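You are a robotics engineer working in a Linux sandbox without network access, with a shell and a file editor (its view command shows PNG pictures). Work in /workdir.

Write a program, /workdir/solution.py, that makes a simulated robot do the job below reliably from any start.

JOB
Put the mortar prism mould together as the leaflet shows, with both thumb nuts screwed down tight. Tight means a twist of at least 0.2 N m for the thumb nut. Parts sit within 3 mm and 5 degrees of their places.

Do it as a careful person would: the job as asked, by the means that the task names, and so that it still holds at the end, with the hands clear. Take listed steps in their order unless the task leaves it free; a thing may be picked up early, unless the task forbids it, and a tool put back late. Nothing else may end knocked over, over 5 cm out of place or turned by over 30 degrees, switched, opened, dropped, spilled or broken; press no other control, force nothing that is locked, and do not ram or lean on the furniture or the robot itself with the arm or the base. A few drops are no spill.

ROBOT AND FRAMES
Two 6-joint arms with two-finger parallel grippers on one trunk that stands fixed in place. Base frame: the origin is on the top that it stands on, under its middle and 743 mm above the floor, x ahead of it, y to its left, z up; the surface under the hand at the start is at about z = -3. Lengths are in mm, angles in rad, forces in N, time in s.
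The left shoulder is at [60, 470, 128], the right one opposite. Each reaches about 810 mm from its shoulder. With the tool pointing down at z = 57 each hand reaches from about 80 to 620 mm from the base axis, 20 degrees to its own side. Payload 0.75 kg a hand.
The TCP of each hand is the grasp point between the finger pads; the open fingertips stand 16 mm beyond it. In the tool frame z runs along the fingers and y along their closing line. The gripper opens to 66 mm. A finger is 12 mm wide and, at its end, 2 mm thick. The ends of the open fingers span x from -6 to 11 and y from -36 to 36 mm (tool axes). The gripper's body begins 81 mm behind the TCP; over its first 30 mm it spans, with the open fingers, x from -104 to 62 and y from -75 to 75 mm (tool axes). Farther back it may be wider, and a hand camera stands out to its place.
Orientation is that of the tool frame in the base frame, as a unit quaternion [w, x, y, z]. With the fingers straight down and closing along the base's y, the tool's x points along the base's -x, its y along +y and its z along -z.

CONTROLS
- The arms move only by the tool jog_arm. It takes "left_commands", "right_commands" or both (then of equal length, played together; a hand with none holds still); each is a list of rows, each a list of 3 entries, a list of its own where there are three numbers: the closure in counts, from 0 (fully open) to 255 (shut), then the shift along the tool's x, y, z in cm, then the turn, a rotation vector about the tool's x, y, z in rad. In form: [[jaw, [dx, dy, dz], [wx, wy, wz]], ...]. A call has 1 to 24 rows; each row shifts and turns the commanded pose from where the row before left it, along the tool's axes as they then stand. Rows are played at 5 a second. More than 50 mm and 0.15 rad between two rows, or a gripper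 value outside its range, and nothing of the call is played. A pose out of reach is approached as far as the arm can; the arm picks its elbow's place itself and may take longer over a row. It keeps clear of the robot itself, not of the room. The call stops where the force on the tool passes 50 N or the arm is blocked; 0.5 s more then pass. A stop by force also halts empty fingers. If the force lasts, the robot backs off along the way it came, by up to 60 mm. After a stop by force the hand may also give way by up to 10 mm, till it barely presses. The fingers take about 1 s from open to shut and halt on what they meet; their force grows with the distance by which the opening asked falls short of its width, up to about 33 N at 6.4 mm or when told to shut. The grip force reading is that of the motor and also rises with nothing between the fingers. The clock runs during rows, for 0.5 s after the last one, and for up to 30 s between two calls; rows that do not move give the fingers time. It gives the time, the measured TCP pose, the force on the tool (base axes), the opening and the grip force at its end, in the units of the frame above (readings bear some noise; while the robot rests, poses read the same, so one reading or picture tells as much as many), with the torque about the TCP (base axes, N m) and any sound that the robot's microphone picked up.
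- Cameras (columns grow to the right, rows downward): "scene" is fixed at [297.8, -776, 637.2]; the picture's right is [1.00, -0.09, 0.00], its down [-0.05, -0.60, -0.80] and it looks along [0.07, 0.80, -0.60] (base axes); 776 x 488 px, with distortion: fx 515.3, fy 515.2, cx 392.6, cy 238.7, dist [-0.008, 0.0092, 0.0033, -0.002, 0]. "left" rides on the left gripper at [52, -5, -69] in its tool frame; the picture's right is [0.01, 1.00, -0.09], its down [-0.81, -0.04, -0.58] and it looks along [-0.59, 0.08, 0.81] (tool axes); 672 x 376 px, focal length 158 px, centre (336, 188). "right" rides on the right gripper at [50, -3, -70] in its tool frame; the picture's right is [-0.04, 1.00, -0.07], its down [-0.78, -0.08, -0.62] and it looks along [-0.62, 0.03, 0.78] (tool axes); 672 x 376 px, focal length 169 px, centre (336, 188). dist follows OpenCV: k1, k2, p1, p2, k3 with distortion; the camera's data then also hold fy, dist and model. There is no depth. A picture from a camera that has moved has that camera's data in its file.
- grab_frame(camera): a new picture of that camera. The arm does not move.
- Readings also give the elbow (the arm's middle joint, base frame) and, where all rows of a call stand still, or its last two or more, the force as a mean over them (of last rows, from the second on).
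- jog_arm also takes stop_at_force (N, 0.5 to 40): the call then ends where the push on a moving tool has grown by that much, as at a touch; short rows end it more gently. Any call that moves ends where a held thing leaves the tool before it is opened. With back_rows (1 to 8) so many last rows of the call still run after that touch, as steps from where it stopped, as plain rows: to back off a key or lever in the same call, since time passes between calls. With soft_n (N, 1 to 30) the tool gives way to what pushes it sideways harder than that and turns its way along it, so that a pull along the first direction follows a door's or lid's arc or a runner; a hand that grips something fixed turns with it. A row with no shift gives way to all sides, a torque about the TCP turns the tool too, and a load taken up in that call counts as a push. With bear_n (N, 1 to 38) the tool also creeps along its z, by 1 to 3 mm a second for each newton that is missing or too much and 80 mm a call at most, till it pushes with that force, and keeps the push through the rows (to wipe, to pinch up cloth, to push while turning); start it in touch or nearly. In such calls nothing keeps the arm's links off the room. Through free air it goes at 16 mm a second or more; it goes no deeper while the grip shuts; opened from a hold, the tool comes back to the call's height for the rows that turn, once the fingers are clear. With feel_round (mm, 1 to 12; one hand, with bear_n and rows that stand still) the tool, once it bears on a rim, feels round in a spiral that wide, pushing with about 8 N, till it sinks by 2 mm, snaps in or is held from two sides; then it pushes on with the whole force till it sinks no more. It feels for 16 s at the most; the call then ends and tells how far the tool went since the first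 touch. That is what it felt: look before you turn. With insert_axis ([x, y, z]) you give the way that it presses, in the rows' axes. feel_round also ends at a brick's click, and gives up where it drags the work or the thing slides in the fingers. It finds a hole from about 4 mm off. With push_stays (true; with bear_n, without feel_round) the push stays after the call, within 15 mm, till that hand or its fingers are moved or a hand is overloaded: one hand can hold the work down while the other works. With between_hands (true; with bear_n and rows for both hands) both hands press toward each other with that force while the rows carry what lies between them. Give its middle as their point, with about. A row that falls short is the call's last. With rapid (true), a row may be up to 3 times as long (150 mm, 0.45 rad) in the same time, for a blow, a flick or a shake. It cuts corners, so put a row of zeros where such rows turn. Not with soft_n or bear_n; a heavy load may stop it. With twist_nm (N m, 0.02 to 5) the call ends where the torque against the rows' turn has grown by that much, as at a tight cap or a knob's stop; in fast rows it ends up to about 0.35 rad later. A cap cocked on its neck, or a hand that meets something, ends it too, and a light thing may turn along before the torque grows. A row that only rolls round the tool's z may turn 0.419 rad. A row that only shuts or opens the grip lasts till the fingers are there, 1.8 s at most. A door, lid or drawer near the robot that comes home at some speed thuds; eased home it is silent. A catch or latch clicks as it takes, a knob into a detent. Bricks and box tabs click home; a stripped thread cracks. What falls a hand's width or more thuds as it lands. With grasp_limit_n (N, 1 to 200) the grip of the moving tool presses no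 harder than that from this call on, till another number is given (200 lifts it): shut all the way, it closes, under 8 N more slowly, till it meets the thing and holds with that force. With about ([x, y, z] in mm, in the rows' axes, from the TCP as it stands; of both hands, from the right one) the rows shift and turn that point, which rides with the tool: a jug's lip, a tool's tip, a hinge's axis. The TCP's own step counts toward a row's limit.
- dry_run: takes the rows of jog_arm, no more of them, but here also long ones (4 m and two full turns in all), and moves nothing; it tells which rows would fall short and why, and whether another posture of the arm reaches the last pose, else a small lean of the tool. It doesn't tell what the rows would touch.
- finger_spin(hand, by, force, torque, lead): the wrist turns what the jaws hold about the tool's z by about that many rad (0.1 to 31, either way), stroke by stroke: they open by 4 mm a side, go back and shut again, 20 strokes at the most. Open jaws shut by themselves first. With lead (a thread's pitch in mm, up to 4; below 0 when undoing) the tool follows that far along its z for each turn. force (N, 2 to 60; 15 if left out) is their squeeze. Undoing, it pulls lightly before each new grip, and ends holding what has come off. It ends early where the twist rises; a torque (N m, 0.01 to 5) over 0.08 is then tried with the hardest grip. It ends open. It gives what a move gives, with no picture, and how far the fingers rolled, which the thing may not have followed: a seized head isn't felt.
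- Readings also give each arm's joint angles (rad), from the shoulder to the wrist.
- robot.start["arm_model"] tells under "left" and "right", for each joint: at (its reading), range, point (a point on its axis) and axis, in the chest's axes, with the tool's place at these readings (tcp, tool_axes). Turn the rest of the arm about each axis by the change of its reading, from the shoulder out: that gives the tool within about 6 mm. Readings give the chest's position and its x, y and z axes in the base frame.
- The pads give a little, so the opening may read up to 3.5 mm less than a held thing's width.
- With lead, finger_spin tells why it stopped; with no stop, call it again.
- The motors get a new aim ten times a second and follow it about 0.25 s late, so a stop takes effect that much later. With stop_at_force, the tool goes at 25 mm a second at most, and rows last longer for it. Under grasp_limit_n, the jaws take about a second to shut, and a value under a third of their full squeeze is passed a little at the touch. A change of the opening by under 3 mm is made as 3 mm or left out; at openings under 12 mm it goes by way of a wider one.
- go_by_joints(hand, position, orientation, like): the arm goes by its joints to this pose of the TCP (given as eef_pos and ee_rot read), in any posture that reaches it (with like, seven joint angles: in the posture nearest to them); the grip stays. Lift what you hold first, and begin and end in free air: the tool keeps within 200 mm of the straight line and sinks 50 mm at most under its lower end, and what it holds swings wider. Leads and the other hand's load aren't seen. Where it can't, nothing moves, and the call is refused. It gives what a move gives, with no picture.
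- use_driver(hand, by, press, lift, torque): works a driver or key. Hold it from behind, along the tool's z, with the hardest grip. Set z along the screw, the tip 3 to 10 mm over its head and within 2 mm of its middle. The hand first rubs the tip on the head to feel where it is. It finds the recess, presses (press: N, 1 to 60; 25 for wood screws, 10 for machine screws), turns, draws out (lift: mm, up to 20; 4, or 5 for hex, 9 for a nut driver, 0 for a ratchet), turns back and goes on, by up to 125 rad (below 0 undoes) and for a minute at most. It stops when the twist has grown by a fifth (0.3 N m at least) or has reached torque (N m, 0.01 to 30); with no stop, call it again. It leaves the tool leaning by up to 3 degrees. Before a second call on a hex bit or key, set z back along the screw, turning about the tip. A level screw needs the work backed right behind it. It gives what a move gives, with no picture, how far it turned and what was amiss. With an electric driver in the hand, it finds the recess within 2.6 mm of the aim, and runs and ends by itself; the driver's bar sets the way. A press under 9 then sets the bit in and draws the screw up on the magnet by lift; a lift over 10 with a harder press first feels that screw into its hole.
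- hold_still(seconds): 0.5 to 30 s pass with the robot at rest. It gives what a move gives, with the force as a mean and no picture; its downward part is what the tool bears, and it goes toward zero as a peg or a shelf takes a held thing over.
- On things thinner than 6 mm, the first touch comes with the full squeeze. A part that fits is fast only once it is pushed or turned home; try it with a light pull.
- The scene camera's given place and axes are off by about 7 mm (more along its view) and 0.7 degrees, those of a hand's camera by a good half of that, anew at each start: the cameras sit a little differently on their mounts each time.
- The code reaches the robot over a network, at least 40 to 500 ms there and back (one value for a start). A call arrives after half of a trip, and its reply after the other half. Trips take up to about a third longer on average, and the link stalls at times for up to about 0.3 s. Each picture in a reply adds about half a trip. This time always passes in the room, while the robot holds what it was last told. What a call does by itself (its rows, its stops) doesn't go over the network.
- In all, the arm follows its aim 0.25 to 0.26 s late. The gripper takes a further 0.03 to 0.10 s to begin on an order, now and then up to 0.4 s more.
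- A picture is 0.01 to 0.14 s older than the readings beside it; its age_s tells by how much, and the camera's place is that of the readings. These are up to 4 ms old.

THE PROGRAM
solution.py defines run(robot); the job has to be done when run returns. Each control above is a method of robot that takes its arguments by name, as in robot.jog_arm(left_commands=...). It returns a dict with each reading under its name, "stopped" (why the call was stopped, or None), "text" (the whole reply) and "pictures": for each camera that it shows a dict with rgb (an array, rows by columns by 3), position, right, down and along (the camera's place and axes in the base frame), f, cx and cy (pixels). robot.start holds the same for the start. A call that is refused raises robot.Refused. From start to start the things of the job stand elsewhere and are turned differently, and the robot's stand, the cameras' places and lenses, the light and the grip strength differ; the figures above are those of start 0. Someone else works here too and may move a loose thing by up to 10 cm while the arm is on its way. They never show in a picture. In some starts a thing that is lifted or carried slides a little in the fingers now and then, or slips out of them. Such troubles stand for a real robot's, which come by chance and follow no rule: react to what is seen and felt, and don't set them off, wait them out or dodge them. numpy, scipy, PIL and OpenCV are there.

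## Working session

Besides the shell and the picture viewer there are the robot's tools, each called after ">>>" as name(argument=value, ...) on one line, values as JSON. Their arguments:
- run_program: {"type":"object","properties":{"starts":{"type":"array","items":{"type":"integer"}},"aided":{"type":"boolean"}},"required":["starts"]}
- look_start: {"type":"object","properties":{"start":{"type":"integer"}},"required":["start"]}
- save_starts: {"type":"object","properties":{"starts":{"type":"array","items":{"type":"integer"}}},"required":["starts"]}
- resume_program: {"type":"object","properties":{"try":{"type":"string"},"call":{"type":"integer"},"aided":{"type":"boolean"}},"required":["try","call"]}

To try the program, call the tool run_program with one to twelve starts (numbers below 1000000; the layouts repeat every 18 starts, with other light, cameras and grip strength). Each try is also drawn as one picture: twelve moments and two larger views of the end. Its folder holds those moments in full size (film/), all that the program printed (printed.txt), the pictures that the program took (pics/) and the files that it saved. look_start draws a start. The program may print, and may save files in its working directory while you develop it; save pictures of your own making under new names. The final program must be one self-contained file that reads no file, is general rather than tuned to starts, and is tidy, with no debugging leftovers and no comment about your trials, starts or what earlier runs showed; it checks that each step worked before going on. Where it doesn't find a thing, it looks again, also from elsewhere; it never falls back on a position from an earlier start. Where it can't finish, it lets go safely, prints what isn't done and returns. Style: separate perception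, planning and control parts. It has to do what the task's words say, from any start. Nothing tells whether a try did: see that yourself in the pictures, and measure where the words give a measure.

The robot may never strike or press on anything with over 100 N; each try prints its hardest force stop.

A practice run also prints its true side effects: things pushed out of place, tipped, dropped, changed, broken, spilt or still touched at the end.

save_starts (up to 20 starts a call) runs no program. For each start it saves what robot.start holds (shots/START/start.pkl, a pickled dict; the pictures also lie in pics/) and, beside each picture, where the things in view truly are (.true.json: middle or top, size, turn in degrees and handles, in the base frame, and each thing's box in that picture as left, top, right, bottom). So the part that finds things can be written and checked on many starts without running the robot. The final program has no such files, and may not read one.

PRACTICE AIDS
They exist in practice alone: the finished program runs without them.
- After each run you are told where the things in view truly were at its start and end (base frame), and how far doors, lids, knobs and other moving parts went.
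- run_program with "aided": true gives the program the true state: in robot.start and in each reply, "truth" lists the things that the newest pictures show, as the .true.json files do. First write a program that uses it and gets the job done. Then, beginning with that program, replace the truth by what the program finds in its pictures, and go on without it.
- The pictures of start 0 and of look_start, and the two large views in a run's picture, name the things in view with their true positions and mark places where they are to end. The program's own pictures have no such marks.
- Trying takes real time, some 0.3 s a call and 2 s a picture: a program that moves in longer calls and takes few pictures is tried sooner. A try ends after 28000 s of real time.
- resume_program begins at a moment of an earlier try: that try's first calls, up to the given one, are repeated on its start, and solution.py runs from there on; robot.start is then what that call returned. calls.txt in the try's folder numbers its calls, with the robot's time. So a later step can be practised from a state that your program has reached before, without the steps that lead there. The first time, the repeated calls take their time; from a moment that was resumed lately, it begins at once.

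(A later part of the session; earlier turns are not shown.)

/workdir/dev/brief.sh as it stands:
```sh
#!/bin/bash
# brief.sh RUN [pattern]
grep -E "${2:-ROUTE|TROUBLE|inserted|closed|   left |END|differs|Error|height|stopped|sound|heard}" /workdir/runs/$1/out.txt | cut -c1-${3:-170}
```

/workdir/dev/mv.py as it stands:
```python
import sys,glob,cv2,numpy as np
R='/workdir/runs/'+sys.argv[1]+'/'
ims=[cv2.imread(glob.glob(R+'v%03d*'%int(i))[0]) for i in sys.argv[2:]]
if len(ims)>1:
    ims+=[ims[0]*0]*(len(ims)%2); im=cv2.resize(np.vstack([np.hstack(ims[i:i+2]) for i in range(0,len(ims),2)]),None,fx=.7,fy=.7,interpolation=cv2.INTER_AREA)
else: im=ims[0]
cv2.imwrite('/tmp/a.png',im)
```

```bash
cd /workdir/dev; ./brief.sh 017_start2 "ROUTE|TROUBLE|inserted|closed|   left |END|differs|Error|height|  #|turn" 220 | head -100
```

```text
ROUTE end plate 45 [ 272.23 -390.45   10.33] [('right', (1, 10), array([164.,  17.,   5.]))]
   closed 10.6 10.797395403845654 [0.4 -0.6 -0.1 | -0.19 0.26 0.09]
   inserted 0.838061197206188
   left 0.90 [-0.9 0.3 0.1 | -0.19 -0.26 -0.39] ([174.0, 20.0, 28.0], -172.0, 0)
ROUTE end plate 94 [ 336.44 -193.68   10.31] [('right', (1, 20), array([382.,  46.,   5.]))]
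   closed 10.6 10.797395403845654 [-0.9 1.0 -0.2 | 0.04 0.25 0.27]
   inserted 0.6366528504478843
   left 0.92 [1.4 0.3 0.1 | 0.07 0.37 -0.19] ([375.0, 48.0, 28.0], 8.0, 0)
ROUTE thumb nut 144 [486.76 185.89   4.59] [('left', -60, array([165., 155.,  -9.])), ('left', 0, array([164.,  17.,  10.]))]
   closed 25.6 26.62371469441394 [0.4 -0.2 1.9 | 0.69 -0.24 0.04]
   inserted -2.1583899485390603
   left 0.62 [-2.7 0.2 0.0 | 0.02 -0.01 -0.00] ([172.0, 155.0, 20.0], 170.0, 0)
ROUTE thumb nut 194 [162.35 154.96  16.19] [('left', 0, array([164.,  17.,  10.]))]
   closed 25.7 26.62371469441394 [0.2 -0.7 -0.7 | 0.25 -0.57 -0.23]
   inserted 6.2794106182739355
     height 7.5 ([166.0, 19.0, 46.0], -82.0, 0)
     turn 2.8 torque 0.04 [165.3, 16.1, 67.7] [-3.8, 9.2, 8.3] 25.6
     turn 5.7 torque 0.01 [167.1, 11.4, 66.2] [-0.3, 2.5, 2.8] 25.6
     height 6.4 ([166.0, 19.0, 45.0], -47.0, 0)
     turn 8.5 torque 0.06 [165.7, 14.4, 68.0] [0.0, 0.2, 6.1] 25.7
     turn 11.4 torque 0.01 [166.3, 13.0, 67.3] [-0.6, 1.3, 4.1] 25.7
     height 5.2 ([166.0, 19.0, 44.0], -13.0, 0)
     turn 14.3 torque 0.05 [165.6, 15.1, 67.3] [-0.6, 3.6, 1.0] 25.6
     turn 17.1 torque 0.03 [166.8, 12.3, 67.2] [-1.2, 3.0, -0.3] 25.6
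     height 4.3 ([166.0, 19.0, 43.0], 21.0, 0)
     turn 20.0 torque 0.04 [165.8, 14.6, 66.7] [0.2, 0.5, 0.7] 25.7
     turn 22.8 torque 0.00 [166.6, 12.9, 66.5] [-0.9, 3.2, -0.3] 25.7
     height 3.2 ([166.0, 19.0, 42.0], 55.0, 0)
     turn 25.7 torque 0.06 [165.5, 15.6, 66.3] [-1.7, 4.5, 1.5] 25.6
     turn 28.5 torque 0.00 [167.0, 12.2, 65.8] [-2.4, 8.2, 0.4] 25.6
     height 2.2 ([166.0, 19.0, 41.0], 89.0, 0)
     turn 31.4 torque 0.02 [165.7, 15.2, 66.6] [0.6, 0.8, 3.4] 25.7
     turn 34.2 torque -0.00 [166.9, 12.8, 65.8] [-1.5, 5.0, -0.3] 25.7
     height 1.1 ([166.0, 19.0, 40.0], 124.0, 0)
   #316 jog_arm stopped in row 8 (left hand): the torque grew by the amount asked; the commanded pose is now the measured one ['stopped in row 8 (left hand): the torque grew by the amount asked; the commanded pose is now
     turn 36.2 torque -0.29 [165.9, 13.9, 65.6] [-0.6, 2.6, 1.3] 25.7
     height 0.8 ([166.0, 19.0, 39.0], 34.0, 0)
   #335 jog_arm stopped in row 3 (left hand): the torque grew by the amount asked; the commanded pose is now the measured one ['stopped in row 3 (left hand): the torque grew by the amount asked; the commanded pose is now
     turn 40.3 torque -0.27 [165.3, 12.5, 66.5] [2.1, -5.1, 2.2] 25.6
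     height 0.8 ([166.0, 19.0, 39.0], 36.0, 0)
   #342 jog_arm stopped in row 3 (left hand): the torque grew by the amount asked; the commanded pose is now the measured one ['stopped in row 3 (left hand): the torque grew by the amount asked; the commanded pose is now
     turn 46.0 torque -0.36 [166.3, 14.7, 66.6] [0.2, 0.3, 0.7] 25.6
     height 0.7 ([166.0, 19.0, 39.0], 33.0, 0)
   #353 jog_arm stopped in row 3 (left hand): the torque grew by the amount asked; the commanded pose is now the measured one ['stopped in row 3 (left hand): the torque grew by the amount asked; the commanded pose is now
     turn 51.7 torque -0.23 [165.4, 12.6, 66.3] [-0.3, -2.0, 0.6] 25.6
   left 0.83 [0.0 -0.3 -0.4 | 0.47 0.31 0.00] ([166.0, 19.0, 39.0], 36.0, 0)
ROUTE thumb nut 360 [477.11  44.57   4.36] [('left', 110, array([468., 115.,   1.])), ('left', -60, array([165., 155.,  -9.])), ('left', 0, array([382.,  46.,  10.]))]
   closed 25.7 26.62371469441394 [3.1 -3.6 7.4 | -0.50 -0.56 -0.07]
   inserted -10.977602707745746
   left 0.69 [0.4 1.2 3.3 | 3.07 -1.18 -2.32] ([480.0, 142.0, 7.0], 174.0, 86)
ROUTE thumb nut 413 [478.55 138.86   6.21] [('left', 52, array([165., 155.,  -9.])), ('left', 0, array([382.,  46.,  10.]))]
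   closed 25.6 26.62371469441394 [2.6 -0.3 3.1 | 0.45 -0.59 0.04]
   inserted 0.5152671005245608
   left 0.67 [1.0 -2.0 0.0 | 0.00 -0.05 0.00] ([171.0, 153.0, 20.0], 160.0, 0)
ROUTE thumb nut 459 [166.01 152.7   16.17] [('left', 0, array([382.,  46.,  10.]))]
   closed 25.6 26.62371469441394 [-1.0 -0.8 -1.0 | 0.11 0.16 -0.19]
   inserted 6.325426034242742
     height 6.8 ([383.0, 49.0, 46.0], 87.0, 0)
     turn 2.8 torque 0.04 [382.3, 46.5, 67.5] [-2.5, 3.6, 5.3] 25.6
     turn 5.7 torque 0.06 [385.7, 43.6, 67.0] [1.5, -1.6, 0.4] 25.6
     height 5.9 ([383.0, 49.0, 45.0], 121.0, 0)
     turn 8.5 torque 0.05 [383.2, 45.5, 70.0] [2.0, -1.7, 5.3] 25.6
     turn 11.4 torque 0.02 [384.7, 44.3, 69.3] [5.9, -8.4, 6.7] 25.6
     height 5.1 ([383.0, 49.0, 44.0], 155.0, 0)
     turn 14.3 torque -0.01 [382.9, 45.9, 66.5] [0.9, -1.3, 0.6] 25.6
     turn 17.1 torque -0.01 [385.1, 43.7, 65.9] [2.8, -2.9, 0.7] 25.6
     height 3.7 ([383.0, 49.0, 43.0], -172.0, 0)
     turn 20.0 torque 0.05 [384.1, 44.5, 65.1] [1.4, -1.7, -0.5] 25.6
     turn 22.8 torque 0.02 [383.6, 44.9, 64.6] [6.5, -8.1, 0.3] 25.6
     height 2.6 ([383.0, 49.0, 42.0], -138.0, 0)
     turn 25.7 torque 0.03 [383.5, 45.0, 67.1] [0.6, -1.2, -0.2] 25.7
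     turn 28.5 torque 0.01 [384.2, 44.4, 66.4] [3.1, -3.1, 1.5] 25.7
     height 1.8 ([383.0, 49.0, 41.0], -104.0, 0)
     turn 31.4 torque 0.06 [383.1, 45.6, 66.4] [3.1, -3.7, 3.1] 25.6
     turn 34.2 torque 0.04 [384.7, 43.9, 65.9] [-1.8, 0.6, 0.0] 25.6
     height 0.8 ([383.0, 49.0, 40.0], -70.0, 0)
   #598 jog_arm stopped in row 8 (left hand): the torque grew by the amount asked; the commanded pose is now the measured one ['stopped in row 8 (left hand): the torque grew by the amount asked; the commanded pose is now
     turn 36.4 torque -0.42 [382.7, 44.8, 67.3] [-3.8, 5.3, 0.6] 25.6
     height 0.5 ([383.0, 49.0, 39.0], -158.0, 0)
   #618 jog_arm stopped in row 3 (left hand): the torque grew by the amount asked; the commanded pose is now the measured one ['stopped in row 3 (left hand): the torque grew by the amount asked; the commanded pose is now
     turn 40.4 torque -0.65 [384.2, 45.5, 68.6] [-4.6, 8.3, 0.1] 25.9
     height 0.5 ([383.0, 49.0, 39.0], -171.0, 0)
   #630 jog_arm stopped in row 3 (left hand): the torque grew by the amount asked; the commanded pose is now the measured one ['stopped in row 3 (left hand): the torque grew by the amount asked; the commanded pose is now
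     turn 45.8 torque -0.66 [384.7, 39.9, 65.2] [3.1, -1.7, 0.3] 25.4
     height 0.4 ([383.0, 49.0, 39.0], -171.0, 0)
   #640 jog_arm stopped in row 2 (left hand): the torque grew by the amount asked; the commanded pose is now the measured one ['stopped in row 2 (left hand): the torque grew by the amount asked; the commanded pose is now
     turn 51.5 torque -0.26 [384.1, 43.9, 68.1] [1.7, -2.3, -0.2] 25.6
   left 0.78 [0.2 -0.0 0.4 | -1.99 -0.01 0.02] ([383.0, 49.0, 39.0], -154.0, 0)
ROUTE divider 647 [277.68 337.26  19.5 ] [('left', (0, 10), array([262., 104.,   5.]))]
   closed 9.5 9.466209669124957 [2.6 -0.8 0.4 | 0.26 0.41 0.24]
   inserted 12.233193448562744
   inserted -9.46764293731157
   left 0.88 [-0.4 -0.1 -0.7 | -0.02 0.36 0.24] ([266.0, 108.0, 28.0], 8.0, 0)
ROUTE divider 740 [279.36 291.79  19.3 ] [('left', (0, 10), array([270.,  57.,   5.]))]
   closed 9.5 9.466209669124957 [0.7 -0.3 0.7 | -0.06 0.10 0.16]
   inserted 12.64561852134603
   inserted 9.574701868396904
TROUBLE 848 the divider doesn't go into its place
   truth differs 82 mould divider [264.0, 52.0, 86.0] -173.0 15
   inserted 14.89142414713181
```

```bash
cd /workdir/dev; ./brief.sh 017_start7 "ROUTE|TROUBLE|inserted|closed|   left |END|differs|Error|height|turn" 150 | head -90
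```

```text
ROUTE end plate 73 [ 371.64 -293.4    14.83] [('right', (0, 10), array([ 433., -105.,    8.]))]
   closed 10.2 10.481464733148483 [0.5 0.6 0.2 | 0.36 -0.26 0.19]
   inserted 1.334104853144634
   left 0.87 [1.1 1.0 1.1 | -0.46 0.69 0.31] ([421.0, -99.0, 31.0], -38.0, 0)
ROUTE end plate 130 [ 217.08 -439.76   15.8 ] [('right', (1, 0), array([264.,  27.,   8.]))]
   closed 10.2 10.481464733148483 [-0.4 -1.2 0.9 | -0.12 0.17 -0.26]
   inserted 0.8892739652117463
   left 0.83 [-0.3 0.6 1.0 | -0.31 -0.76 -0.31] ([267.0, 21.0, 31.0], 142.0, 0)
ROUTE thumb nut 181 [392.52 295.32  15.47] [('left', 60, array([363.,  18.,   8.])), ('left', 0, array([264.,  26.,  13.]))]
   closed 24.8 25.84470756118804 [-0.1 -0.4 -0.1 | -0.01 -0.25 0.11]
   inserted -1.76723112434909
   left 0.82 [-0.4 0.5 -0.0 | -0.04 0.08 0.01] ([358.0, 18.0, 36.0], 51.0, 0)
ROUTE thumb nut 233 [365.35  18.13  32.87] [('left', 0, array([267.,  28.,  13.]))]
   closed 24.8 25.84470756118804 [0.0 -0.1 -1.1 | 0.16 0.13 -0.10]
TROUBLE 253 the left arm was stopped in row 1 (left hand): the held thing left the tool; the commanded pose is now the measured one
   truth differs 342 thumb nut [358.0, 14.0, 36.0] 43.0 0
ROUTE thumb nut 266 [364.89  13.35  30.27] [('left', 0, array([264.,  27.,  13.]))]
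   closed 24.6 25.84470756118804 [-0.7 0.6 1.1 | 0.12 0.64 -0.52]
   inserted 6.678003621587294
     height 7.2 ([261.0, 27.0, 48.0], 34.0, 0)
     turn 2.8 torque 0.06 [258.4, 30.4, 70.9] [-3.9, 9.5, 4.7] 24.4
     turn 5.7 torque 0.03 [260.6, 27.3, 70.0] [3.5, -4.8, 0.5] 24.8
     height 6.5 ([261.0, 27.0, 47.0], 71.0, 0)
     turn 8.5 torque 0.03 [258.8, 29.5, 69.2] [0.0, 1.2, 0.5] 24.6
     turn 11.4 torque 0.04 [259.8, 27.8, 69.0] [1.7, -2.8, 0.7] 24.6
     height 5.4 ([261.0, 27.0, 46.0], 104.0, 0)
     turn 14.3 torque 0.03 [259.4, 28.7, 71.6] [3.1, -4.7, -0.2] 24.8
     turn 17.1 torque 0.05 [259.6, 28.4, 71.5] [1.9, -2.1, -0.5] 24.8
     height 4.4 ([261.0, 27.0, 45.0], 139.0, 0)
     turn 20.0 torque 0.08 [258.9, 29.4, 70.4] [0.8, -0.6, -0.6] 24.8
     turn 22.8 torque 0.03 [260.1, 27.8, 70.2] [0.2, 0.5, 0.4] 24.8
     height 3.4 ([261.0, 27.0, 44.0], 172.0, 0)
     turn 25.7 torque 0.11 [259.2, 29.4, 69.9] [0.6, 0.8, 0.5] 24.8
     turn 28.5 torque 0.04 [260.0, 28.0, 69.7] [3.6, -4.7, 0.4] 24.8
     height 2.3 ([261.0, 27.0, 43.0], -153.0, 0)
     turn 31.4 torque 0.06 [259.2, 29.2, 68.0] [4.5, -4.5, -0.4] 24.8
     turn 34.2 torque 0.01 [260.1, 28.1, 68.2] [0.9, 0.5, -0.4] 24.8
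     height 1.0 ([261.0, 27.0, 42.0], -120.0, 0)
     turn 36.8 torque -0.10 [241.2, 37.3, 69.1] [2.9, -5.2, 3.4] 0.0
     height 1.4 ([262.0, 26.0, 42.0], -148.0, 0)
TROUBLE 436 the left arm was stopped in row 2 (left hand): the arm was blocked (hand on something outside); the commanded pose is now the measured one
   truth differs 41 mould base [393.0, -40.0, 14.0] -52.0 0
   truth differs 25 end plate [452.0, -116.0, 31.0] -52.0 0
   truth differs 61 end plate [332.0, 36.0, 31.0] 128.0 0
   truth differs 63 thumb nut [327.0, 43.0, 42.0] -161.0 0
   truth differs 12 mould base [393.0, -40.0, 14.0] -52.0 0
   truth differs 13 end plate [452.0, -116.0, 31.0] -52.0 0
   truth differs 11 end plate [332.0, 36.0, 31.0] 128.0 0
   truth differs 46 mould divider [236.0, 140.0, 26.0] 5.0 0
   truth differs 12 thumb nut [251.0, 340.0, 11.0] 34.0 86
     height 1.8 ([326.0, 45.0, 42.0], -156.0, 0)
TROUBLE 518 the left arm was stopped in row 4 (left hand): the arm was blocked (hand on something outside); the commanded pose is now the measured one
   truth differs 13 mould base [399.0, -31.0, 14.0] -46.0 0
   truth differs 19 end plate [468.0, -100.0, 31.0] -45.0 0
   truth differs 46 mould divider [236.0, 140.0, 26.0] 5.0 0
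   truth differs 12 thumb nut [251.0, 340.0, 11.0] 34.0 86
ROUTE end plate 536 [ 458.8  -105.38   15.61] [('right', (0, -10), array([ 478., -109.,    1.]))]
   closed 10.2 10.445058404783218 [-0.0 0.5 1.3 | -0.14 -0.13 -0.07]
   inserted 0.7579236298990716
   left 0.86 [1.1 0.4 0.7 | -0.38 0.74 0.07] ([467.0, -100.0, 31.0], -45.0, 0)
     height 0.3 ([326.0, 45.0, 42.0], -157.0, 0)
TROUBLE 603 the left arm was stopped in row 4 (left hand): the arm was blocked (hand on something outside); the commanded pose is now the measured one
   truth differs 11 mould base [400.0, -31.0, 14.0] -45.0 0
   truth differs 12 end plate [468.0, -100.0, 31.0] -45.0 0
   truth differs 11 mould divider [236.0, 140.0, 26.0] 5.0 0
   truth differs 11 thumb nut [326.0, 45.0, 42.0] -157.0 0
   truth differs 14 thumb nut [251.0, 340.0, 11.0] 34.0 86
TROUBLE 611 the left hand doesn't come up
   truth differs 11 mould base [400.0, -31.0, 14.0] -45.0 0
   truth differs 12 end plate [468.0, -100.0, 31.0] -45.0 0
   truth differs 11 mould divider [236.0, 140.0, 26.0] 5.0 0
   truth differs 11 thumb nut [326.0, 45.0, 42.0] -157.0 0
   truth differs 14 thumb nut [251.0, 340.0, 11.0] 34.0 86
     height -0.3 ([326.0, 44.0, 42.0], -157.0, 0)
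TROUBLE 646 the left arm was stopped in row 4 (left hand): the arm was blocked (hand on something outside); the commanded pose is now the measured one
   truth differs 11 mould base [400.0, -31.0, 14.0] -45.0 0
   truth differs 12 end plate [468.0, -100.0, 31.0] -45.0 0
   truth differs 11 mould divider [236.0, 140.0, 26.0] 5.0 0
   truth differs 11 thumb nut [326.0, 44.0, 42.0] -157.0 0
   truth differs 13 thumb nut [251.0, 340.0, 11.0] 34.0 86
TROUBLE 653 the left hand doesn't come up
   truth differs 11 mould base [400.0, -31.0, 14.0] -45.0 0
   truth differs 12 end plate [468.0, -100.0, 31.0] -45.0 0
   truth differs 11 mould divider [236.0, 140.0, 26.0] 5.0 0
   truth differs 11 thumb nut [326.0, 44.0, 42.0] -157.0 0
   truth differs 13 thumb nut [251.0, 340.0, 11.0] 34.0 86
END False ['thumb nut', 'thumb nut', 'divider', 'divider', 'divider', 'divider'] 663 1015.5 real 1103
```

```bash
cd /workdir/runs; grep -v "nudge\|swung\|ins h\|around" 017_start7/out.txt | cut -c1-150 | sed -n '2,32p'; grep -B14 "TROUBLE 436" 017_start7/out.txt | cut -c1-170;  grep -B7 "TROUBLE 603" 017_start7/out.txt | cut -c1-170; grep -B8 "TROUBLE 611" 017_start7/out.txt | cut -c1-170
```

```text
   leaflet [0.82, 0.78, 0.76, 0.83, 0.77, 0.77, 0.68, 0.68, 0.73]
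   search False ['end plate', 'divider'] 56 [('e', 0.8, [216.0, -438.0, 15.0]), ('e', 0.8, [216.0, -438.0, 15.0]), ('e', 0.76, [370.0, -294.0, 14.0])]
     new end plate [ 216.09 -437.96   15.17] lean 0 novelty 1.00 0.79
     new end plate [ 369.98 -293.76   13.73] lean 0 novelty 1.00 0.73
     new divider [238.72 143.21  21.99] lean 0 novelty 1.00 0.54
   search False ['divider'] 23 [('d', 0.62, [236.0, 188.0, 23.0]), ('d', 0.62, [236.0, 188.0, 23.0]), ('d', 0.61, [230.0, 137.0, 30.0])]
     new divider [235.8  188.16  22.74] lean 0 novelty 1.00 0.58
     new divider [232.21 232.5   22.79] lean 0 novelty 1.00 0.53
     new divider [248.83 138.9   30.37] lean 0 novelty 0.56 0.50
   search True ['thumb nut'] 31 [('t', 0.69, [257.0, 337.0, 17.0]), ('t', 0.69, [258.0, 336.0, 17.0]), ('t', 0.68, [258.0, 336.0, 17.0])]
     new thumb nut [256.96 337.42  16.63] lean 88 novelty 1.00 0.60
     new thumb nut [390.27 295.3   20.01] lean 74 novelty 1.00 0.58
     review base None [348.95 -38.13   8.16] 0.81 [0.2 0.3 -0.0 | 0.00 -0.00 -0.04]
     review end plate None [ 217.1  -439.76   15.86] 0.85 [-0.5 -0.1 -0.5 | -0.12 0.77 -0.08]
     review end plate None [ 371.64 -293.4    14.86] 0.78 [-0.0 0.2 -0.1 | -0.05 -0.06 -0.03]
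     review divider None [238.5  144.91  20.68] 0.49 [-1.1 1.6 -0.8 | 1.24 1.14 -0.14]
     review divider None [235.7  188.81  21.96] 0.60 [-0.6 0.7 -1.9 | -0.25 0.43 0.34]
     review divider None [231.92 233.18  22.07] 0.62 [-0.8 0.9 -2.1 | -1.62 0.27 0.05]
     review divider None [246.   137.43  30.11] 0.72 [-2.6 -1.8 -0.4 | -2.74 0.18 0.04]
     review thumb nut None [257.5  340.26  13.81] 0.82 [0.5 2.8 -2.8 | -1.39 2.52 2.91]
     review thumb nut None [391.22 296.43  17.17] 0.93 [0.9 1.1 -2.8 | 0.95 2.45 -0.07]
     review base None [348.95 -38.13   8.16] 0.81 [0.0 0.0 -0.0 | 0.00 -0.00 0.00]
     review end plate None [ 217.08 -439.77   15.81] 0.85 [-0.0 -0.0 -0.0 | -0.27 1.02 0.00]
     review end plate None [ 371.65 -293.42   14.83] 0.78 [0.0 -0.0 -0.0 | -0.05 -0.03 -0.00]
     review divider None [236.33 187.15  23.18] 0.51 [0.6 -1.7 1.2 | -1.21 0.68 0.16]
     review divider None [232.75 229.61  27.01] 0.50 [0.8 -3.6 4.9 | -14.70 -0.19 0.26]
     review divider None [244.35 135.72  31.  ] 0.77 [-1.6 -1.7 0.9 | -5.68 0.05 -0.07]
     review thumb nut None [258.2  340.29  14.46] 0.91 [0.7 0.0 0.7 | -0.50 0.70 -0.27]
     review thumb nut None [393.07 294.59  15.28] 0.94 [1.9 -1.8 -1.9 | -0.48 -1.11 -0.11]
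   search False ['divider'] 18 [('d', 0.68, [234.0, 223.0, 24.0]), ('d', 0.63, [237.0, 178.0, 24.0]), ('d', 0.63, [237.0, 178.0, 23.0])]
     new divider [234.29 223.17  24.46] lean 0 novelty 1.00 0.70
       nudge [-6.6 5.0 -0.0 | 1.23 1.68 -0.23] rise -3.3 stir 0.0 z 69.9 press -3.8 [0.7 0.1 0.3] [ 4.  8. -3. -9.  7.  6.]
       nudge [-5.0 1.1 -0.0 | 0.40 0.75 -0.25] rise -3.0 stir 0.0 z 68.7 press -2.2 [0.3 0.3 0.1] [ 2. 12.  4. -6.  7.  8.]
       nudge [-1.1 1.2 -0.0 | 0.37 -0.40 -0.25] rise -2.2 stir 0.0 z 65.2 press -1.2 [0.2 0.3 0.7] [-0. 14.  2. -7. 10.  6.]
       nudge [0.3 -1.6 0.0 | -0.24 -0.69 0.05] rise 0.0 stir 0.0 z 63.4 press -2.2 [0.2 0.3 0.7] [ -2.  10.   1. -10.   1.   7.]
       nudge [-0.1 -1.6 0.0 | -0.39 -0.58 0.00] rise 1.2 stir 0.0 z 63.5 press -2.8 [0.1 0.3 0.3] [ -3.   8.  -1. -13.   2.  10.]
       nudge [-0.2 -1.1 0.0 | -0.22 -0.51 -0.10] rise 1.1 stir 0.0 z 63.4 press -4.4 [0.5 0.1 0.2] [-3.  5. -3. -8.  6. 12.]
       nudge [1.2 0.8 0.0 | 0.21 -0.72 -0.13] rise 1.2 stir 0.0 z 63.6 press -6.1 [0.5 0.2 0.1] [-2.  3. -7. -8.  2. 12.]
       nudge [1.0 -0.6 0.0 | -0.19 -0.49 0.06] rise 1.1 stir 0.0 z 63.9 press -7.8 [0.5 0.1 0.4] [-2.  1. -8. -7. -1. 10.]
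   #430 jog_arm stopped in row 8 (left hand): the held thing left the tool; the commanded pose is now the measured one ['stopped in row 8 (left hand): the held thing left
     turn 36.8 torque -0.10 [241.2, 37.3, 69.1] [2.9, -5.2, 3.4] 0.0
  [052] bearings 0.74 [0.6 -0.9 0.0 | 0.01 0.01 -0.06] [-0.5 0.3 0.4 | 0.29 0.61 -0.07]
     height 1.4 ([262.0, 26.0, 42.0], -148.0, 0)
       nudge [39.0 3.5 -0.0 | -1.44 -2.44 4.09] rise -1.2 stir 0.0 z 66.0 press 6.3 [0.2 0.  0.1] [105.  11.  -1.  77. -37.  -1.]
   #436 jog_arm stopped in row 2 (left hand): the arm was blocked (hand on something outside); the commanded pose is now the measured one ['stops so far: 1', 'stopped in 
TROUBLE 436 the left arm was stopped in row 2 (left hand): the arm was blocked (hand on something outside); the commanded pose is now the measured one
   stroke -2.85433 2.85433 tilt 1.3
   #599 jog_arm None ['stops so far: 3']
   #600 jog_arm None ['stops so far: 3']
   #601 jog_arm stopped in row 7 (left hand): the arm was blocked (hand on something outside); the commanded pose is now the measured one ['stops so far: 4', 'stopped in 
  [078] bearings 0.69 [0.4 -0.1 -0.0 | 0.01 0.01 0.10] [0.1 0.2 -0.2 | 0.51 0.40 0.04]
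     height 0.3 ([326.0, 45.0, 42.0], -157.0, 0)
   #603 jog_arm stopped in row 4 (left hand): the arm was blocked (hand on something outside); the commanded pose is now the measured one ['stops so far: 5', 'stopped in 
TROUBLE 603 the left arm was stopped in row 4 (left hand): the arm was blocked (hand on something outside); the commanded pose is now the measured one
   #608 jog_arm None ['stops so far: 5']
       nudge [0.0 0.0 0.0 | 0.00 0.00 0.00] rise 5.0 stir 0.0 z 52.4 press -8.5 [0. 0. 0.] [  1.  -9. -11.  -2.   1.   0.]
   #609 jog_arm None ['stops so far: 5']
       nudge [-0.1 0.0 0.0 | 0.00 0.12 0.06] rise 5.0 stir 0.0 z 52.4 press -12.7 [0. 0. 0.] [  1. -18. -21.  -2.   1.  -1.]
   #610 jog_arm None ['stops so far: 5']
       nudge [-0.1 0.0 0.0 | 0.00 0.12 0.06] rise 5.0 stir 0.0 z 52.5 press -23.1 [0. 0. 0.] [  0. -27. -31.  -2.  -0.  -2.]
   #611 jog_arm None ['stops so far: 5']
       nudge [-0.1 -0.1 0.0 | -0.05 0.09 0.05] rise 5.0 stir 0.0 z 52.5 press -27.1 [0. 0. 0.] [  0. -36. -42.  -3.   1.  -3.]
TROUBLE 611 the left hand doesn't come up
```

```bash
cd /workdir/runs; awk '/ROUTE divider 647/,/ROUTE divider 740/' 017_start2/out.txt | grep -v "ins h" | cut -c1-150
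```

```text
ROUTE divider 647 [277.68 337.26  19.5 ] [('left', (0, 10), array([262., 104.,   5.]))]
       swung left [-0.5   0.05  1.96 -0.03  1.26 -0.44] [276.8 333.9 106.4 | 4.56 -169.97 1.23]
  [067] pick 0.76 [-1.3 1.0 0.1 | 0.00 -0.04 0.10] [-0.2 -0.1 0.8 | 0.01 0.12 0.00]
       nudge [2.4 4.6 -0.0 | 0.57 -0.12 -0.90] rise -14.0 stir 0.0 z 94.7 press -3.5 [0.6 0.5 0.8] [12. 25. -6. 14.  2. 25.]
       nudge [4.7 -1.6 -0.0 | -0.64 -0.36 -0.81] rise -14.0 stir 0.0 z 81.1 press -3.3 [0.7 0.7 0.9] [12. 30. -8. 14. -4. 33.]
       nudge [3.5 -2.0 -0.0 | -0.61 -0.16 -0.70] rise -11.2 stir 0.0 z 69.4 press -3.0 [0.9 0.9 0.9] [10. 28. -5. 14. -5. 22.]
       nudge [0.6 -1.4 -0.0 | -0.27 0.08 0.27] rise -3.6 stir 0.0 z 65.4 press -2.3 [0.9 0.9 1. ] [10. 29. -7. 11. -4. 22.]
  [068] pick 0.69 [-1.5 1.1 0.1 | -0.00 -0.06 -0.17] [-0.2 -0.1 0.7 | -0.01 0.20 -0.01]
       nudge [0.6 -1.2 -0.0 | -0.22 0.02 -0.14] rise -14.0 stir 0.0 z 52.1 press -3.2 [0.9 0.9 1. ] [ 9. 33. -9. 13. -2. 26.]
       nudge [1.1 -0.7 -0.0 | 0.06 0.22 -0.51] rise -14.0 stir 0.0 z 37.6 press -4.4 [0.9 0.9 1. ] [  9.  33. -10.  16.  -3.  19.]
       nudge [1.4 -0.5 -0.0 | 0.19 0.03 0.16] rise -5.0 stir 0.0 z 31.3 press -3.4 [0.9 0.9 1. ] [ 10.  33. -15.  16.   4.  15.]
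   closed 9.5 9.466209669124957 [2.6 -0.8 0.4 | 0.26 0.41 0.24]
       nudge [0.0 0.0 0.0 | 0.00 0.00 0.00] rise 5.0 stir 0.0 z 30.8 press -12.2 [0.  0.2 0. ] [ 11.   1. -21.  12.   2.  23.]
       nudge [-1.3 -0.0 0.0 | 0.09 0.45 -0.07] rise 5.0 stir 0.0 z 36.3 press -12.6 [0.  0.7 0. ] [ 12.   8. -31.   9.  11.  24.]
       nudge [-3.3 1.2 0.0 | 0.77 1.69 0.05] rise 5.0 stir 0.0 z 38.9 press -15.2 [0.  0.9 0.1] [ 12.   8. -43.   9.  13.  23.]
       nudge [-2.2 1.1 0.0 | 0.82 1.49 0.08] rise 5.0 stir 0.0 z 44.2 press -16.6 [0.  0.6 0.6] [ 12.   5. -38.  10.   6.  21.]
       nudge [-5.8 3.3 0.0 | 0.98 1.65 0.16] rise 5.0 stir 0.0 z 51.3 press -15.7 [0.  0.9 0.9] [ 11.   8. -37.  15.   9.  16.]
  [069] load 0.77 [2.8 0.1 3.2 | 0.10 -5.59 -0.02] 9.5
SAVED 667 t=858 real 957
DELIVER divider 667 [('left', (0, 10), array([262., 104.,   5.]))]
       swung left [-0.96  0.53  1.32 -0.18  1.41 -0.98] [269.4 107.1 116.0 | 12.37 -165.09 1.62]
       nudge [-1.9 -2.3 -0.0 | 0.04 1.08 -0.86] rise -11.2 stir 0.0 z 107.2 press -5.3 [0.5 0.8 0.2] [ 0.  2. -6. -7.  6. 19.]
       nudge [-0.1 1.7 -0.0 | 0.29 0.05 -0.52] rise -5.6 stir 0.0 z 103.5 press -2.1 [0.5 0.8 0.3] [ 0.  3.  1. -6.  8. 27.]
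  [070] load 0.72 [-0.6 -0.0 1.2 | -0.01 -0.92 0.06] 9.5
  [071] bearings 0.78 [0.4 1.6 0.0 | 0.00 0.00 0.06] [0.3 -0.9 0.6 | 0.18 -0.11 0.09]
       nudge [0.8 2.4 -0.0 | -0.19 0.77 -0.33] rise -11.0 stir 0.0 z 93.0 press -3.4 [0.2 0.9 0.5] [ 7. -1. 10. -4. -1. 26.]
       nudge [4.0 -2.3 -0.0 | -1.50 -0.26 0.19] rise -4.6 stir 0.0 z 87.2 press -2.4 [0.7 0.4 0.8] [ 7.  2.  2. -1.  4. 25.]
       nudge [1.5 -4.4 -0.0 | -1.30 0.12 -0.33] rise 0.0 stir 0.0 z 85.4 press -3.4 [0.7 0.6 0.3] [ 7.  2. -2. -5.  6. 25.]
  [072] load 0.76 [1.1 0.0 -0.5 | 0.01 0.00 -0.05] 9.5
  [073] bearings 0.73 [0.0 0.8 0.0 | 0.00 0.00 0.03] [-0.0 -0.4 0.5 | 0.15 -0.07 0.03]
       nudge [0.3 -0.8 -0.0 | -0.36 0.48 -0.16] rise -2.5 stir 0.0 z 83.1 press -2.9 [0.5 0.7 0.3] [ 8.  3.  2. -7.  5. 28.]
       nudge [-0.2 -0.1 -0.0 | -0.25 0.54 -0.05] rise -2.0 stir 0.0 z 81.9 press -0.4 [0.4 0.6 0.3] [10.  4.  5. -9.  2. 25.]
       nudge [0.1 -1.0 -0.0 | -0.38 0.41 0.22] rise -2.0 stir 0.0 z 81.2 press 0.8 [0.3 0.3 0.6] [11.  8.  6. -9.  4. 25.]
       nudge [0.1 -0.2 -0.0 | -0.12 0.45 0.04] rise -2.0 stir 0.0 z 77.0 press -1.7 [0.3 0.4 0.8] [12. 11. -1. -8. 11. 24.]
       nudge [0.8 -0.9 -0.0 | -0.15 0.36 -0.06] rise -2.0 stir 0.0 z 73.5 press 0.3 [0.1 0.8 0.8] [13.  9. -0. -6.  3. 24.]
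       nudge [1.4 -0.7 -0.0 | -0.35 0.08 -0.00] rise -3.5 stir 0.0 z 71.2 press 1.4 [0.6 0.8 0.3] [11. 10.  5. -4. -0. 25.]
       nudge [-0.2 0.0 -0.0 | -0.18 0.22 -0.25] rise -3.5 stir 0.0 z 67.9 press 1.8 [0.6 0.6 0.7] [11. 13.  3. -4.  6. 22.]
       nudge [0.0 -0.5 -0.0 | -0.15 0.09 0.08] rise -3.5 stir 0.0 z 63.4 press 1.4 [0.6 0.8 0.9] [11. 13.  2. -5.  3. 21.]
       nudge [0.3 -1.2 -0.0 | -0.34 -0.02 0.08] rise -3.5 stir 0.0 z 57.1 press -0.5 [0.6 0.9 1. ] [10.  9.  0. -5.  6. 22.]
       nudge [0.2 -0.9 -0.0 | -0.37 -0.10 -0.17] rise -3.5 stir 0.0 z 52.0 press -0.5 [0.6 1.  0.6] [11.  3.  3. -6. -0. 27.]
       nudge [0.6 -0.7 -0.0 | -0.56 -0.34 -0.20] rise -3.5 stir 0.0 z 51.3 press 3.5 [0.6 0.6 0.3] [10.  5. 10. -4. -5. 27.]
       nudge [0.1 0.0 -0.0 | -0.27 -0.24 -0.07] rise -3.5 stir 0.0 z 51.2 press 9.0 [0.6 0.2 0.5] [ 9. 12. 14. -1. -1. 24.]
       nudge [0.1 0.0 -0.0 | 0.05 -0.23 0.02] rise -1.0 stir 1.1 z 51.3 press 6.1 [0.6 0.1 0.8] [ 4. 17. 11.  8. -0. 19.]
       nudge [0.5 0.0 -0.0 | 0.42 -0.64 -0.27] rise -1.0 stir 1.4 z 51.2 press 9.3 [0.5 0.  0.5] [ 3. 20. 13.  8. -4. 23.]
       nudge [0.4 -0.1 -0.0 | 0.32 -0.47 -0.22] rise -1.0 stir 1.6 z 51.2 press 13.7 [0.3 0.  0.6] [ 1. 24. 13. 11. -3. 16.]
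       nudge [0.4 -0.0 -0.0 | 0.53 -0.40 0.25] rise -0.0 stir 1.9 z 51.1 press 9.4 [0.5 0.  0.4] [ 0. 24. 12. 10. -5. 19.]
       nudge [0.6 -0.5 -0.0 | 0.21 -0.35 -0.05] rise -1.0 stir 2.1 z 51.0 press 12.5 [0.5 0.1 0.3] [-0. 26. 13. 12. -8. 18.]
       nudge [0.7 -0.4 -0.0 | 0.26 -0.39 0.02] rise -0.0 stir 2.4 z 50.8 press 12.5 [0.8 0.1 0.7] [ 2. 24. 16. 10. -9. 17.]
       nudge [0.6 0.0 -0.0 | 0.20 -0.23 0.25] rise -0.0 stir 2.6 z 50.5 press 13.9 [0.8 0.1 0.7] [ 5. 26. 13.  8. -5. 16.]
       nudge [0.8 0.0 -0.0 | 0.15 0.04 0.24] rise -0.0 stir 2.9 z 50.2 press 16.1 [0.8 0.2 0.5] [ 5. 26. 12. 11. -6. 14.]
       nudge [0.8 0.0 -0.0 | 0.11 0.09 0.11] rise -0.0 stir 3.1 z 50.1 press 11.4 [0.8 0.1 0.2] [ 7. 27. 11. 11. -5. 11.]
   inserted 12.233193448562744
       nudge [0.0 0.0 0.0 | 0.00 0.00 0.00] rise 5.0 stir 0.0 z 50.0 press 9.0 [0. 0. 0.] [ 7. 16.  1. 11. -4. 13.]
       nudge [-0.0 0.0 0.0 | -0.00 0.03 -0.12] rise 5.0 stir 0.0 z 49.9 press 4.4 [0. 0. 0.] [ 7.  5. -7.  9. -5. 15.]
       nudge [-0.2 -0.0 0.0 | -0.04 0.12 -0.05] rise 5.0 stir 0.0 z 50.2 press -3.3 [0.  0.1 0. ] [  7.  -5. -15.   4.   3.  16.]
       nudge [-2.3 0.7 0.0 | 0.20 0.67 -0.02] rise 5.0 stir 0.0 z 52.3 press -9.7 [0.  0.1 0.5] [  7. -15. -16.  -5.   6.  17.]
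       nudge [-4.5 2.0 0.0 | 0.39 1.05 0.08] rise 5.0 stir 0.0 z 52.7 press -13.1 [0.  0.  0.3] [  7. -26. -22. -11.  14.  16.]
       nudge [-2.2 0.0 0.0 | -0.11 0.45 0.21] rise 5.0 stir 0.0 z 60.2 press -13.1 [0.  0.6 0.7] [  6. -25. -21. -12.   7.  16.]
       nudge [-2.7 2.3 0.0 | 0.54 0.58 0.06] rise 5.0 stir 0.0 z 65.7 press -13.4 [0.  0.8 0.7] [  6. -26. -24.  -9.  12.  11.]
       nudge [-0.5 1.5 0.0 | 0.50 0.01 0.16] rise 5.0 stir 0.0 z 70.4 press -13.5 [0.  0.7 0.9] [  6. -28. -23.  -6.  11.  16.]
       nudge [-0.3 1.5 0.0 | 0.30 -0.13 -0.30] rise 5.0 stir 0.0 z 78.1 press -13.7 [0.  0.9 0.9] [  6. -25. -20.  -5.   8.  19.]
       nudge [-0.2 1.3 0.0 | 0.32 -0.10 -0.13] rise 5.0 stir 0.0 z 83.6 press -13.2 [0.  0.8 1. ] [  6. -27. -16.  -5.   7.  19.]
  [074] load 0.60 [-1.2 0.0 -0.5 | 0.16 -16.91 -0.30] 9.5
  [075] bearings 0.75 [0.1 0.2 0.0 | 0.01 0.00 0.04] [-0.1 -0.1 0.8 | 0.21 -0.07 0.07]
       nudge [-10.2 -0.6 -0.0 | -1.91 16.90 0.11] rise -0.0 stir 0.0 z 91.5 press -7.6 [0.6 0.6 0.9] [ -1.   7. -22. -10.  10.  12.]
       nudge [-32.2 -18.8 -0.0 | -4.59 12.46 -3.66] rise -0.0 stir 0.0 z 96.8 press -7.4 [0.4 0.9 1. ] [  9.   7. -21. -17.  18.  24.]
       nudge [-3.6 2.5 -0.0 | 0.92 2.88 -0.45] rise -8.0 stir 0.0 z 89.0 press -5.5 [0.7 0.9 1. ] [  9.   6. -17. -13.  15.  22.]
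       nudge [-1.9 1.2 -0.0 | 0.26 1.15 -0.21] rise -4.2 stir 0.0 z 84.9 press -6.8 [0.9 1.  0.4] [  8.   3. -12.  -8.  15.  24.]
       nudge [-0.9 1.7 -0.0 | 0.20 0.36 -0.32] rise -2.2 stir 0.0 z 84.0 press -4.3 [0.9 1.  0.2] [ 8.  3. -7. -6. 17. 24.]
       nudge [-0.4 1.5 -0.0 | 0.13 0.19 -0.11] rise -2.0 stir 0.0 z 83.1 press -2.7 [0.9 0.9 0.1] [ 7.  3. -3. -3. 18. 21.]
       nudge [-0.2 1.0 -0.0 | 0.06 0.03 -0.04] rise -2.0 stir 0.0 z 82.0 press -3.2 [0.9 0.6 0.5] [ 5.  5. -2. -1. 16. 18.]
       nudge [0.3 -0.7 -0.0 | -0.14 -0.27 0.05] rise -2.0 stir 0.0 z 79.4 press -2.1 [0.9 0.9 0.4] [ 5.  3.  1. -3.  9. 19.]
       nudge [0.7 -1.5 -0.0 | -0.37 -0.50 0.12] rise -0.0 stir 0.0 z 79.4 press -1.6 [0.9 0.5 0.4] [ 5.  1.  1. -5.  7. 20.]
       nudge [0.7 -1.5 -0.0 | -0.37 -0.50 0.12] rise -0.0 stir 0.0 z 77.6 press -3.7 [0.9 0.2 0.4] [ 5. -1. -5. -7. 12. 21.]
       nudge [0.9 -1.5 -0.0 | -0.37 -0.42 -0.05] rise -0.0 stir 0.0 z 77.2 press -4.2 [0.9 0.2 0.4] [ 4. -1. -5. -8.  9. 22.]
       nudge [-0.2 -0.7 -0.0 | -0.09 -0.18 -0.01] rise -2.0 stir 0.0 z 76.9 press -2.2 [0.9 0.1 0.3] [  5.   4.  -1. -10.   9.  22.]
       nudge [-0.6 -0.2 -0.0 | 0.10 -0.03 0.06] rise -2.0 stir 0.0 z 74.3 press -2.4 [0.9 0.3 0.7] [  5.   7.  -4. -11.  14.  15.]
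       nudge [0.6 -0.8 -0.0 | 0.14 -0.19 0.28] rise -3.5 stir 0.0 z 71.7 press 0.7 [0.9 0.5 0.4] [  5.  10.   0. -10.   8.  15.]
       nudge [0.0 0.0 -0.0 | 0.17 -0.19 0.04] rise -3.5 stir 0.0 z 68.6 press 1.9 [0.9 0.8 0.2] [ 4.  9.  5. -7.  8. 16.]
       nudge [0.0 0.0 -0.0 | 0.03 -0.52 -0.14] rise -3.5 stir 0.0 z 66.4 press 0.8 [0.9 0.3 0.7] [ 4. 13.  3. -3. 16. 16.]
       nudge [0.7 0.0 -0.0 | 0.25 -0.51 -0.27] rise -3.5 stir 0.0 z 60.2 press -1.4 [0.8 0.7 0.7] [ 4.  6.  5.  6.  7. 18.]
       nudge [2.9 0.0 -0.0 | -0.01 -1.33 -0.27] rise -3.5 stir 0.0 z 56.1 press -2.6 [0.9 0.5 0.9] [ 5.  8. -1. 11. 12. 20.]
       nudge [2.7 0.0 -0.0 | 0.11 -0.83 -0.29] rise -3.5 stir 0.0 z 52.0 press -1.7 [0.9 0.4 0.9] [ 8. 12. -5. 13. 10. 22.]
       nudge [2.4 0.0 -0.0 | 0.09 -0.34 -0.10] rise -3.5 stir 0.0 z 45.9 press -1.4 [0.9 0.8 0.7] [10.  8. -4. 15.  7. 23.]
       nudge [2.2 0.0 -0.0 | -0.28 -0.22 0.08] rise -3.5 stir 0.0 z 41.0 press -1.8 [0.4 0.9 0.9] [15.  9. -4. 12.  9. 24.]
       nudge [1.8 0.0 -0.0 | -0.57 0.33 0.23] rise -3.5 stir 0.0 z 37.5 press 0.7 [0.1 0.8 0.8] [22. 10. -3. 12.  4. 24.]
       nudge [1.9 0.0 0.0 | -0.71 0.51 0.34] rise -3.5 stir 0.0 z 33.3 press 0.2 [0.1 0.9 0.9] [28. 11. -5. 16.  4. 20.]
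       nudge [1.7 0.0 0.0 | -0.78 0.59 0.18] rise -3.5 stir 0.0 z 30.2 press 0.8 [0.2 0.9 0.4] [34. 10. -1. 19. -5. 20.]
       nudge [1.1 -0.1 0.0 | -0.97 0.48 0.00] rise -3.5 stir 0.0 z 28.8 press 6.5 [0.1 0.6 0.2] [39. 14.  3. 19. -5. 23.]
       nudge [0.8 -0.1 0.0 | -0.97 0.53 -0.04] rise -3.5 stir 0.0 z 28.6 press 11.5 [0.5 0.3 0.5] [40. 21.  5. 30. -8. 18.]
   inserted -9.46764293731157
       nudge [0.0 0.0 0.0 | 0.00 0.00 0.00] rise 5.0 stir 0.0 z 27.6 press -7.5 [0. 0. 0.] [ 3. -5. -9. -3.  6. 21.]
       nudge [-0.0 0.7 0.0 | 0.19 0.07 0.04] rise 5.0 stir 0.0 z 31.1 press -9.8 [0.  0.4 0. ] [  2.  -9. -15.   1.  10.  18.]
       nudge [-0.8 1.8 0.0 | 0.67 0.42 -0.07] rise 5.0 stir 0.0 z 36.1 press -10.4 [0.  0.4 0.6] [  2. -15. -10.   4.   6.  13.]
  [076] bearings 0.83 [0.9 -0.0 -0.0 | 0.00 0.00 0.14] [0.4 0.1 0.4 | 0.15 -0.14 0.19]
   left 0.88 [-0.4 -0.1 -0.7 | -0.02 0.36 0.24] ([266.0, 108.0, 28.0], 8.0, 0)
SAVED 740 t=947 real 1137
ROUTE divider 740 [279.36 291.79  19.3 ] [('left', (0, 10), array([270.,  57.,   5.]))]
```

```bash
cd /workdir/dev; python3 mv.py 017_start2 68 72 74 76; ./brief.sh 017_start2 "DELIVER div|ROUTE div|TROUBLE|inserted|closed 9|   left |END|differs|load.* 9.[0-9]$" 130 | awk '/ROUTE divider 740/,/END/' | head -50
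```

```text
ROUTE divider 740 [279.36 291.79  19.3 ] [('left', (0, 10), array([270.,  57.,   5.]))]
   closed 9.5 9.466209669124957 [0.7 -0.3 0.7 | -0.06 0.10 0.16]
  [079] load 0.80 [3.6 0.1 3.8 | -0.02 -5.82 -0.05] 9.5
DELIVER divider 760 [('left', (0, 10), array([270.,  57.,   5.]))]
  [080] load 0.67 [0.9 0.0 0.5 | -0.09 -1.07 -0.07] 9.5
  [082] load 0.69 [0.8 0.0 0.2 | -0.08 -0.45 -0.03] 9.5
   inserted 12.64561852134603
  [084] load 0.50 [1.6 -0.3 2.2 | -0.10 -5.11 -0.19] 9.5
   inserted 9.574701868396904
TROUBLE 848 the divider doesn't go into its place
   truth differs 82 mould divider [264.0, 52.0, 86.0] -173.0 15
DELIVER divider 863 [('left', (0, 10), array([269.,  57.,   5.]))]
  [090] load 0.69 [0.3 0.1 -11.8 | 0.14 -15.08 -0.08] 9.5
  [092] load 0.70 [-1.6 0.1 -0.4 | -0.02 0.85 -0.05] 9.5
   inserted 14.89142414713181
  [094] load 0.58 [-2.8 -0.1 -3.1 | -0.51 5.27 0.63] 9.5
   inserted 15.823464779729317
TROUBLE 949 the divider doesn't go into its place
   truth differs 75 mould divider [278.0, 58.0, 79.0] -172.0 15
DELIVER divider 964 [('left', (0, 10), array([478., 138.,  -9.])), ('left', (0, 10), array([269.,  56.,   5.]))]
  [100] load 0.54 [-0.9 0.0 -1.2 | 0.20 4.30 -0.29] 9.5
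  [101] load 0.62 [-1.3 0.0 -0.3 | 0.06 -1.35 -0.12] 9.7
   inserted -4.554536716770702
   left 0.74 [-3.8 -8.8 -0.0 | -0.02 0.01 0.33] ([476.0, 129.0, 14.0], 65.0, 0)
ROUTE divider 990 [280.82 245.31  18.47] [('left', (0, 10), array([269.,  56.,   5.]))]
   closed 9.5 9.466209669124957 [0.0 -0.9 -0.7 | -0.05 0.09 -0.34]
  [104] load 0.75 [3.5 0.1 -2.1 | -0.04 0.71 0.20] 9.5
DELIVER divider 1010 [('left', (0, 10), array([269.,  56.,   5.]))]
  [105] load 0.62 [2.6 -0.1 -0.0 | -0.09 -1.05 0.01] 9.5
  [107] load 0.66 [2.3 0.1 -0.2 | 0.08 -0.84 -0.08] 9.5
   inserted 14.591557762324957
  [109] load 0.57 [4.3 -0.0 -8.1 | 0.17 -11.90 -0.59] 9.5
   inserted 21.115707266369697
TROUBLE 1088 the divider doesn't go into its place
   truth differs 68 mould divider [269.0, 57.0, 74.0] -172.0 14
DELIVER divider 1102 [('left', (0, 10), array([269.,  57.,   5.]))]
  [115] load 0.65 [0.7 -0.1 -0.4 | -0.21 -17.06 -0.17] 9.5
  [117] load 0.64 [-6.2 0.1 -2.1 | 0.45 2.39 0.07] 9.5
   inserted 15.480464728528478
  [119] load 0.54 [-3.1 -0.0 -2.1 | -0.69 5.26 0.86] 9.5
   inserted 15.31144396532088
TROUBLE 1195 the divider doesn't go into its place
   truth differs 70 mould divider [276.0, 58.0, 78.0] -173.0 15
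DELIVER divider 1210 [('left', (0, 10), array([ 166., -114.,   -9.])), ('right', (0, 10), array([283., -42.,   5.]))]
  [125] load 0.77 [-5.8 -0.0 3.5 | -0.03 13.72 -0.31] 9.5
  [126] load 0.64 [2.9 0.1 0.3 | 0.27 -1.02 -0.16] 9.5
   inserted -7.646285276535831
   left 0.66 [6.6 -7.4 0.0 | 0.00 -0.01 0.63] ([176.0, -120.0, 14.0], 156.0, 0)
ROUTE divider 1241 [263.25  99.9   27.08] [('left', (0, 20), array([263., 106.,   5.]))]
  [129] load 0.36 [0.3 -0.4 -4.6 | -0.33 9.33 -0.14] 9.5
```

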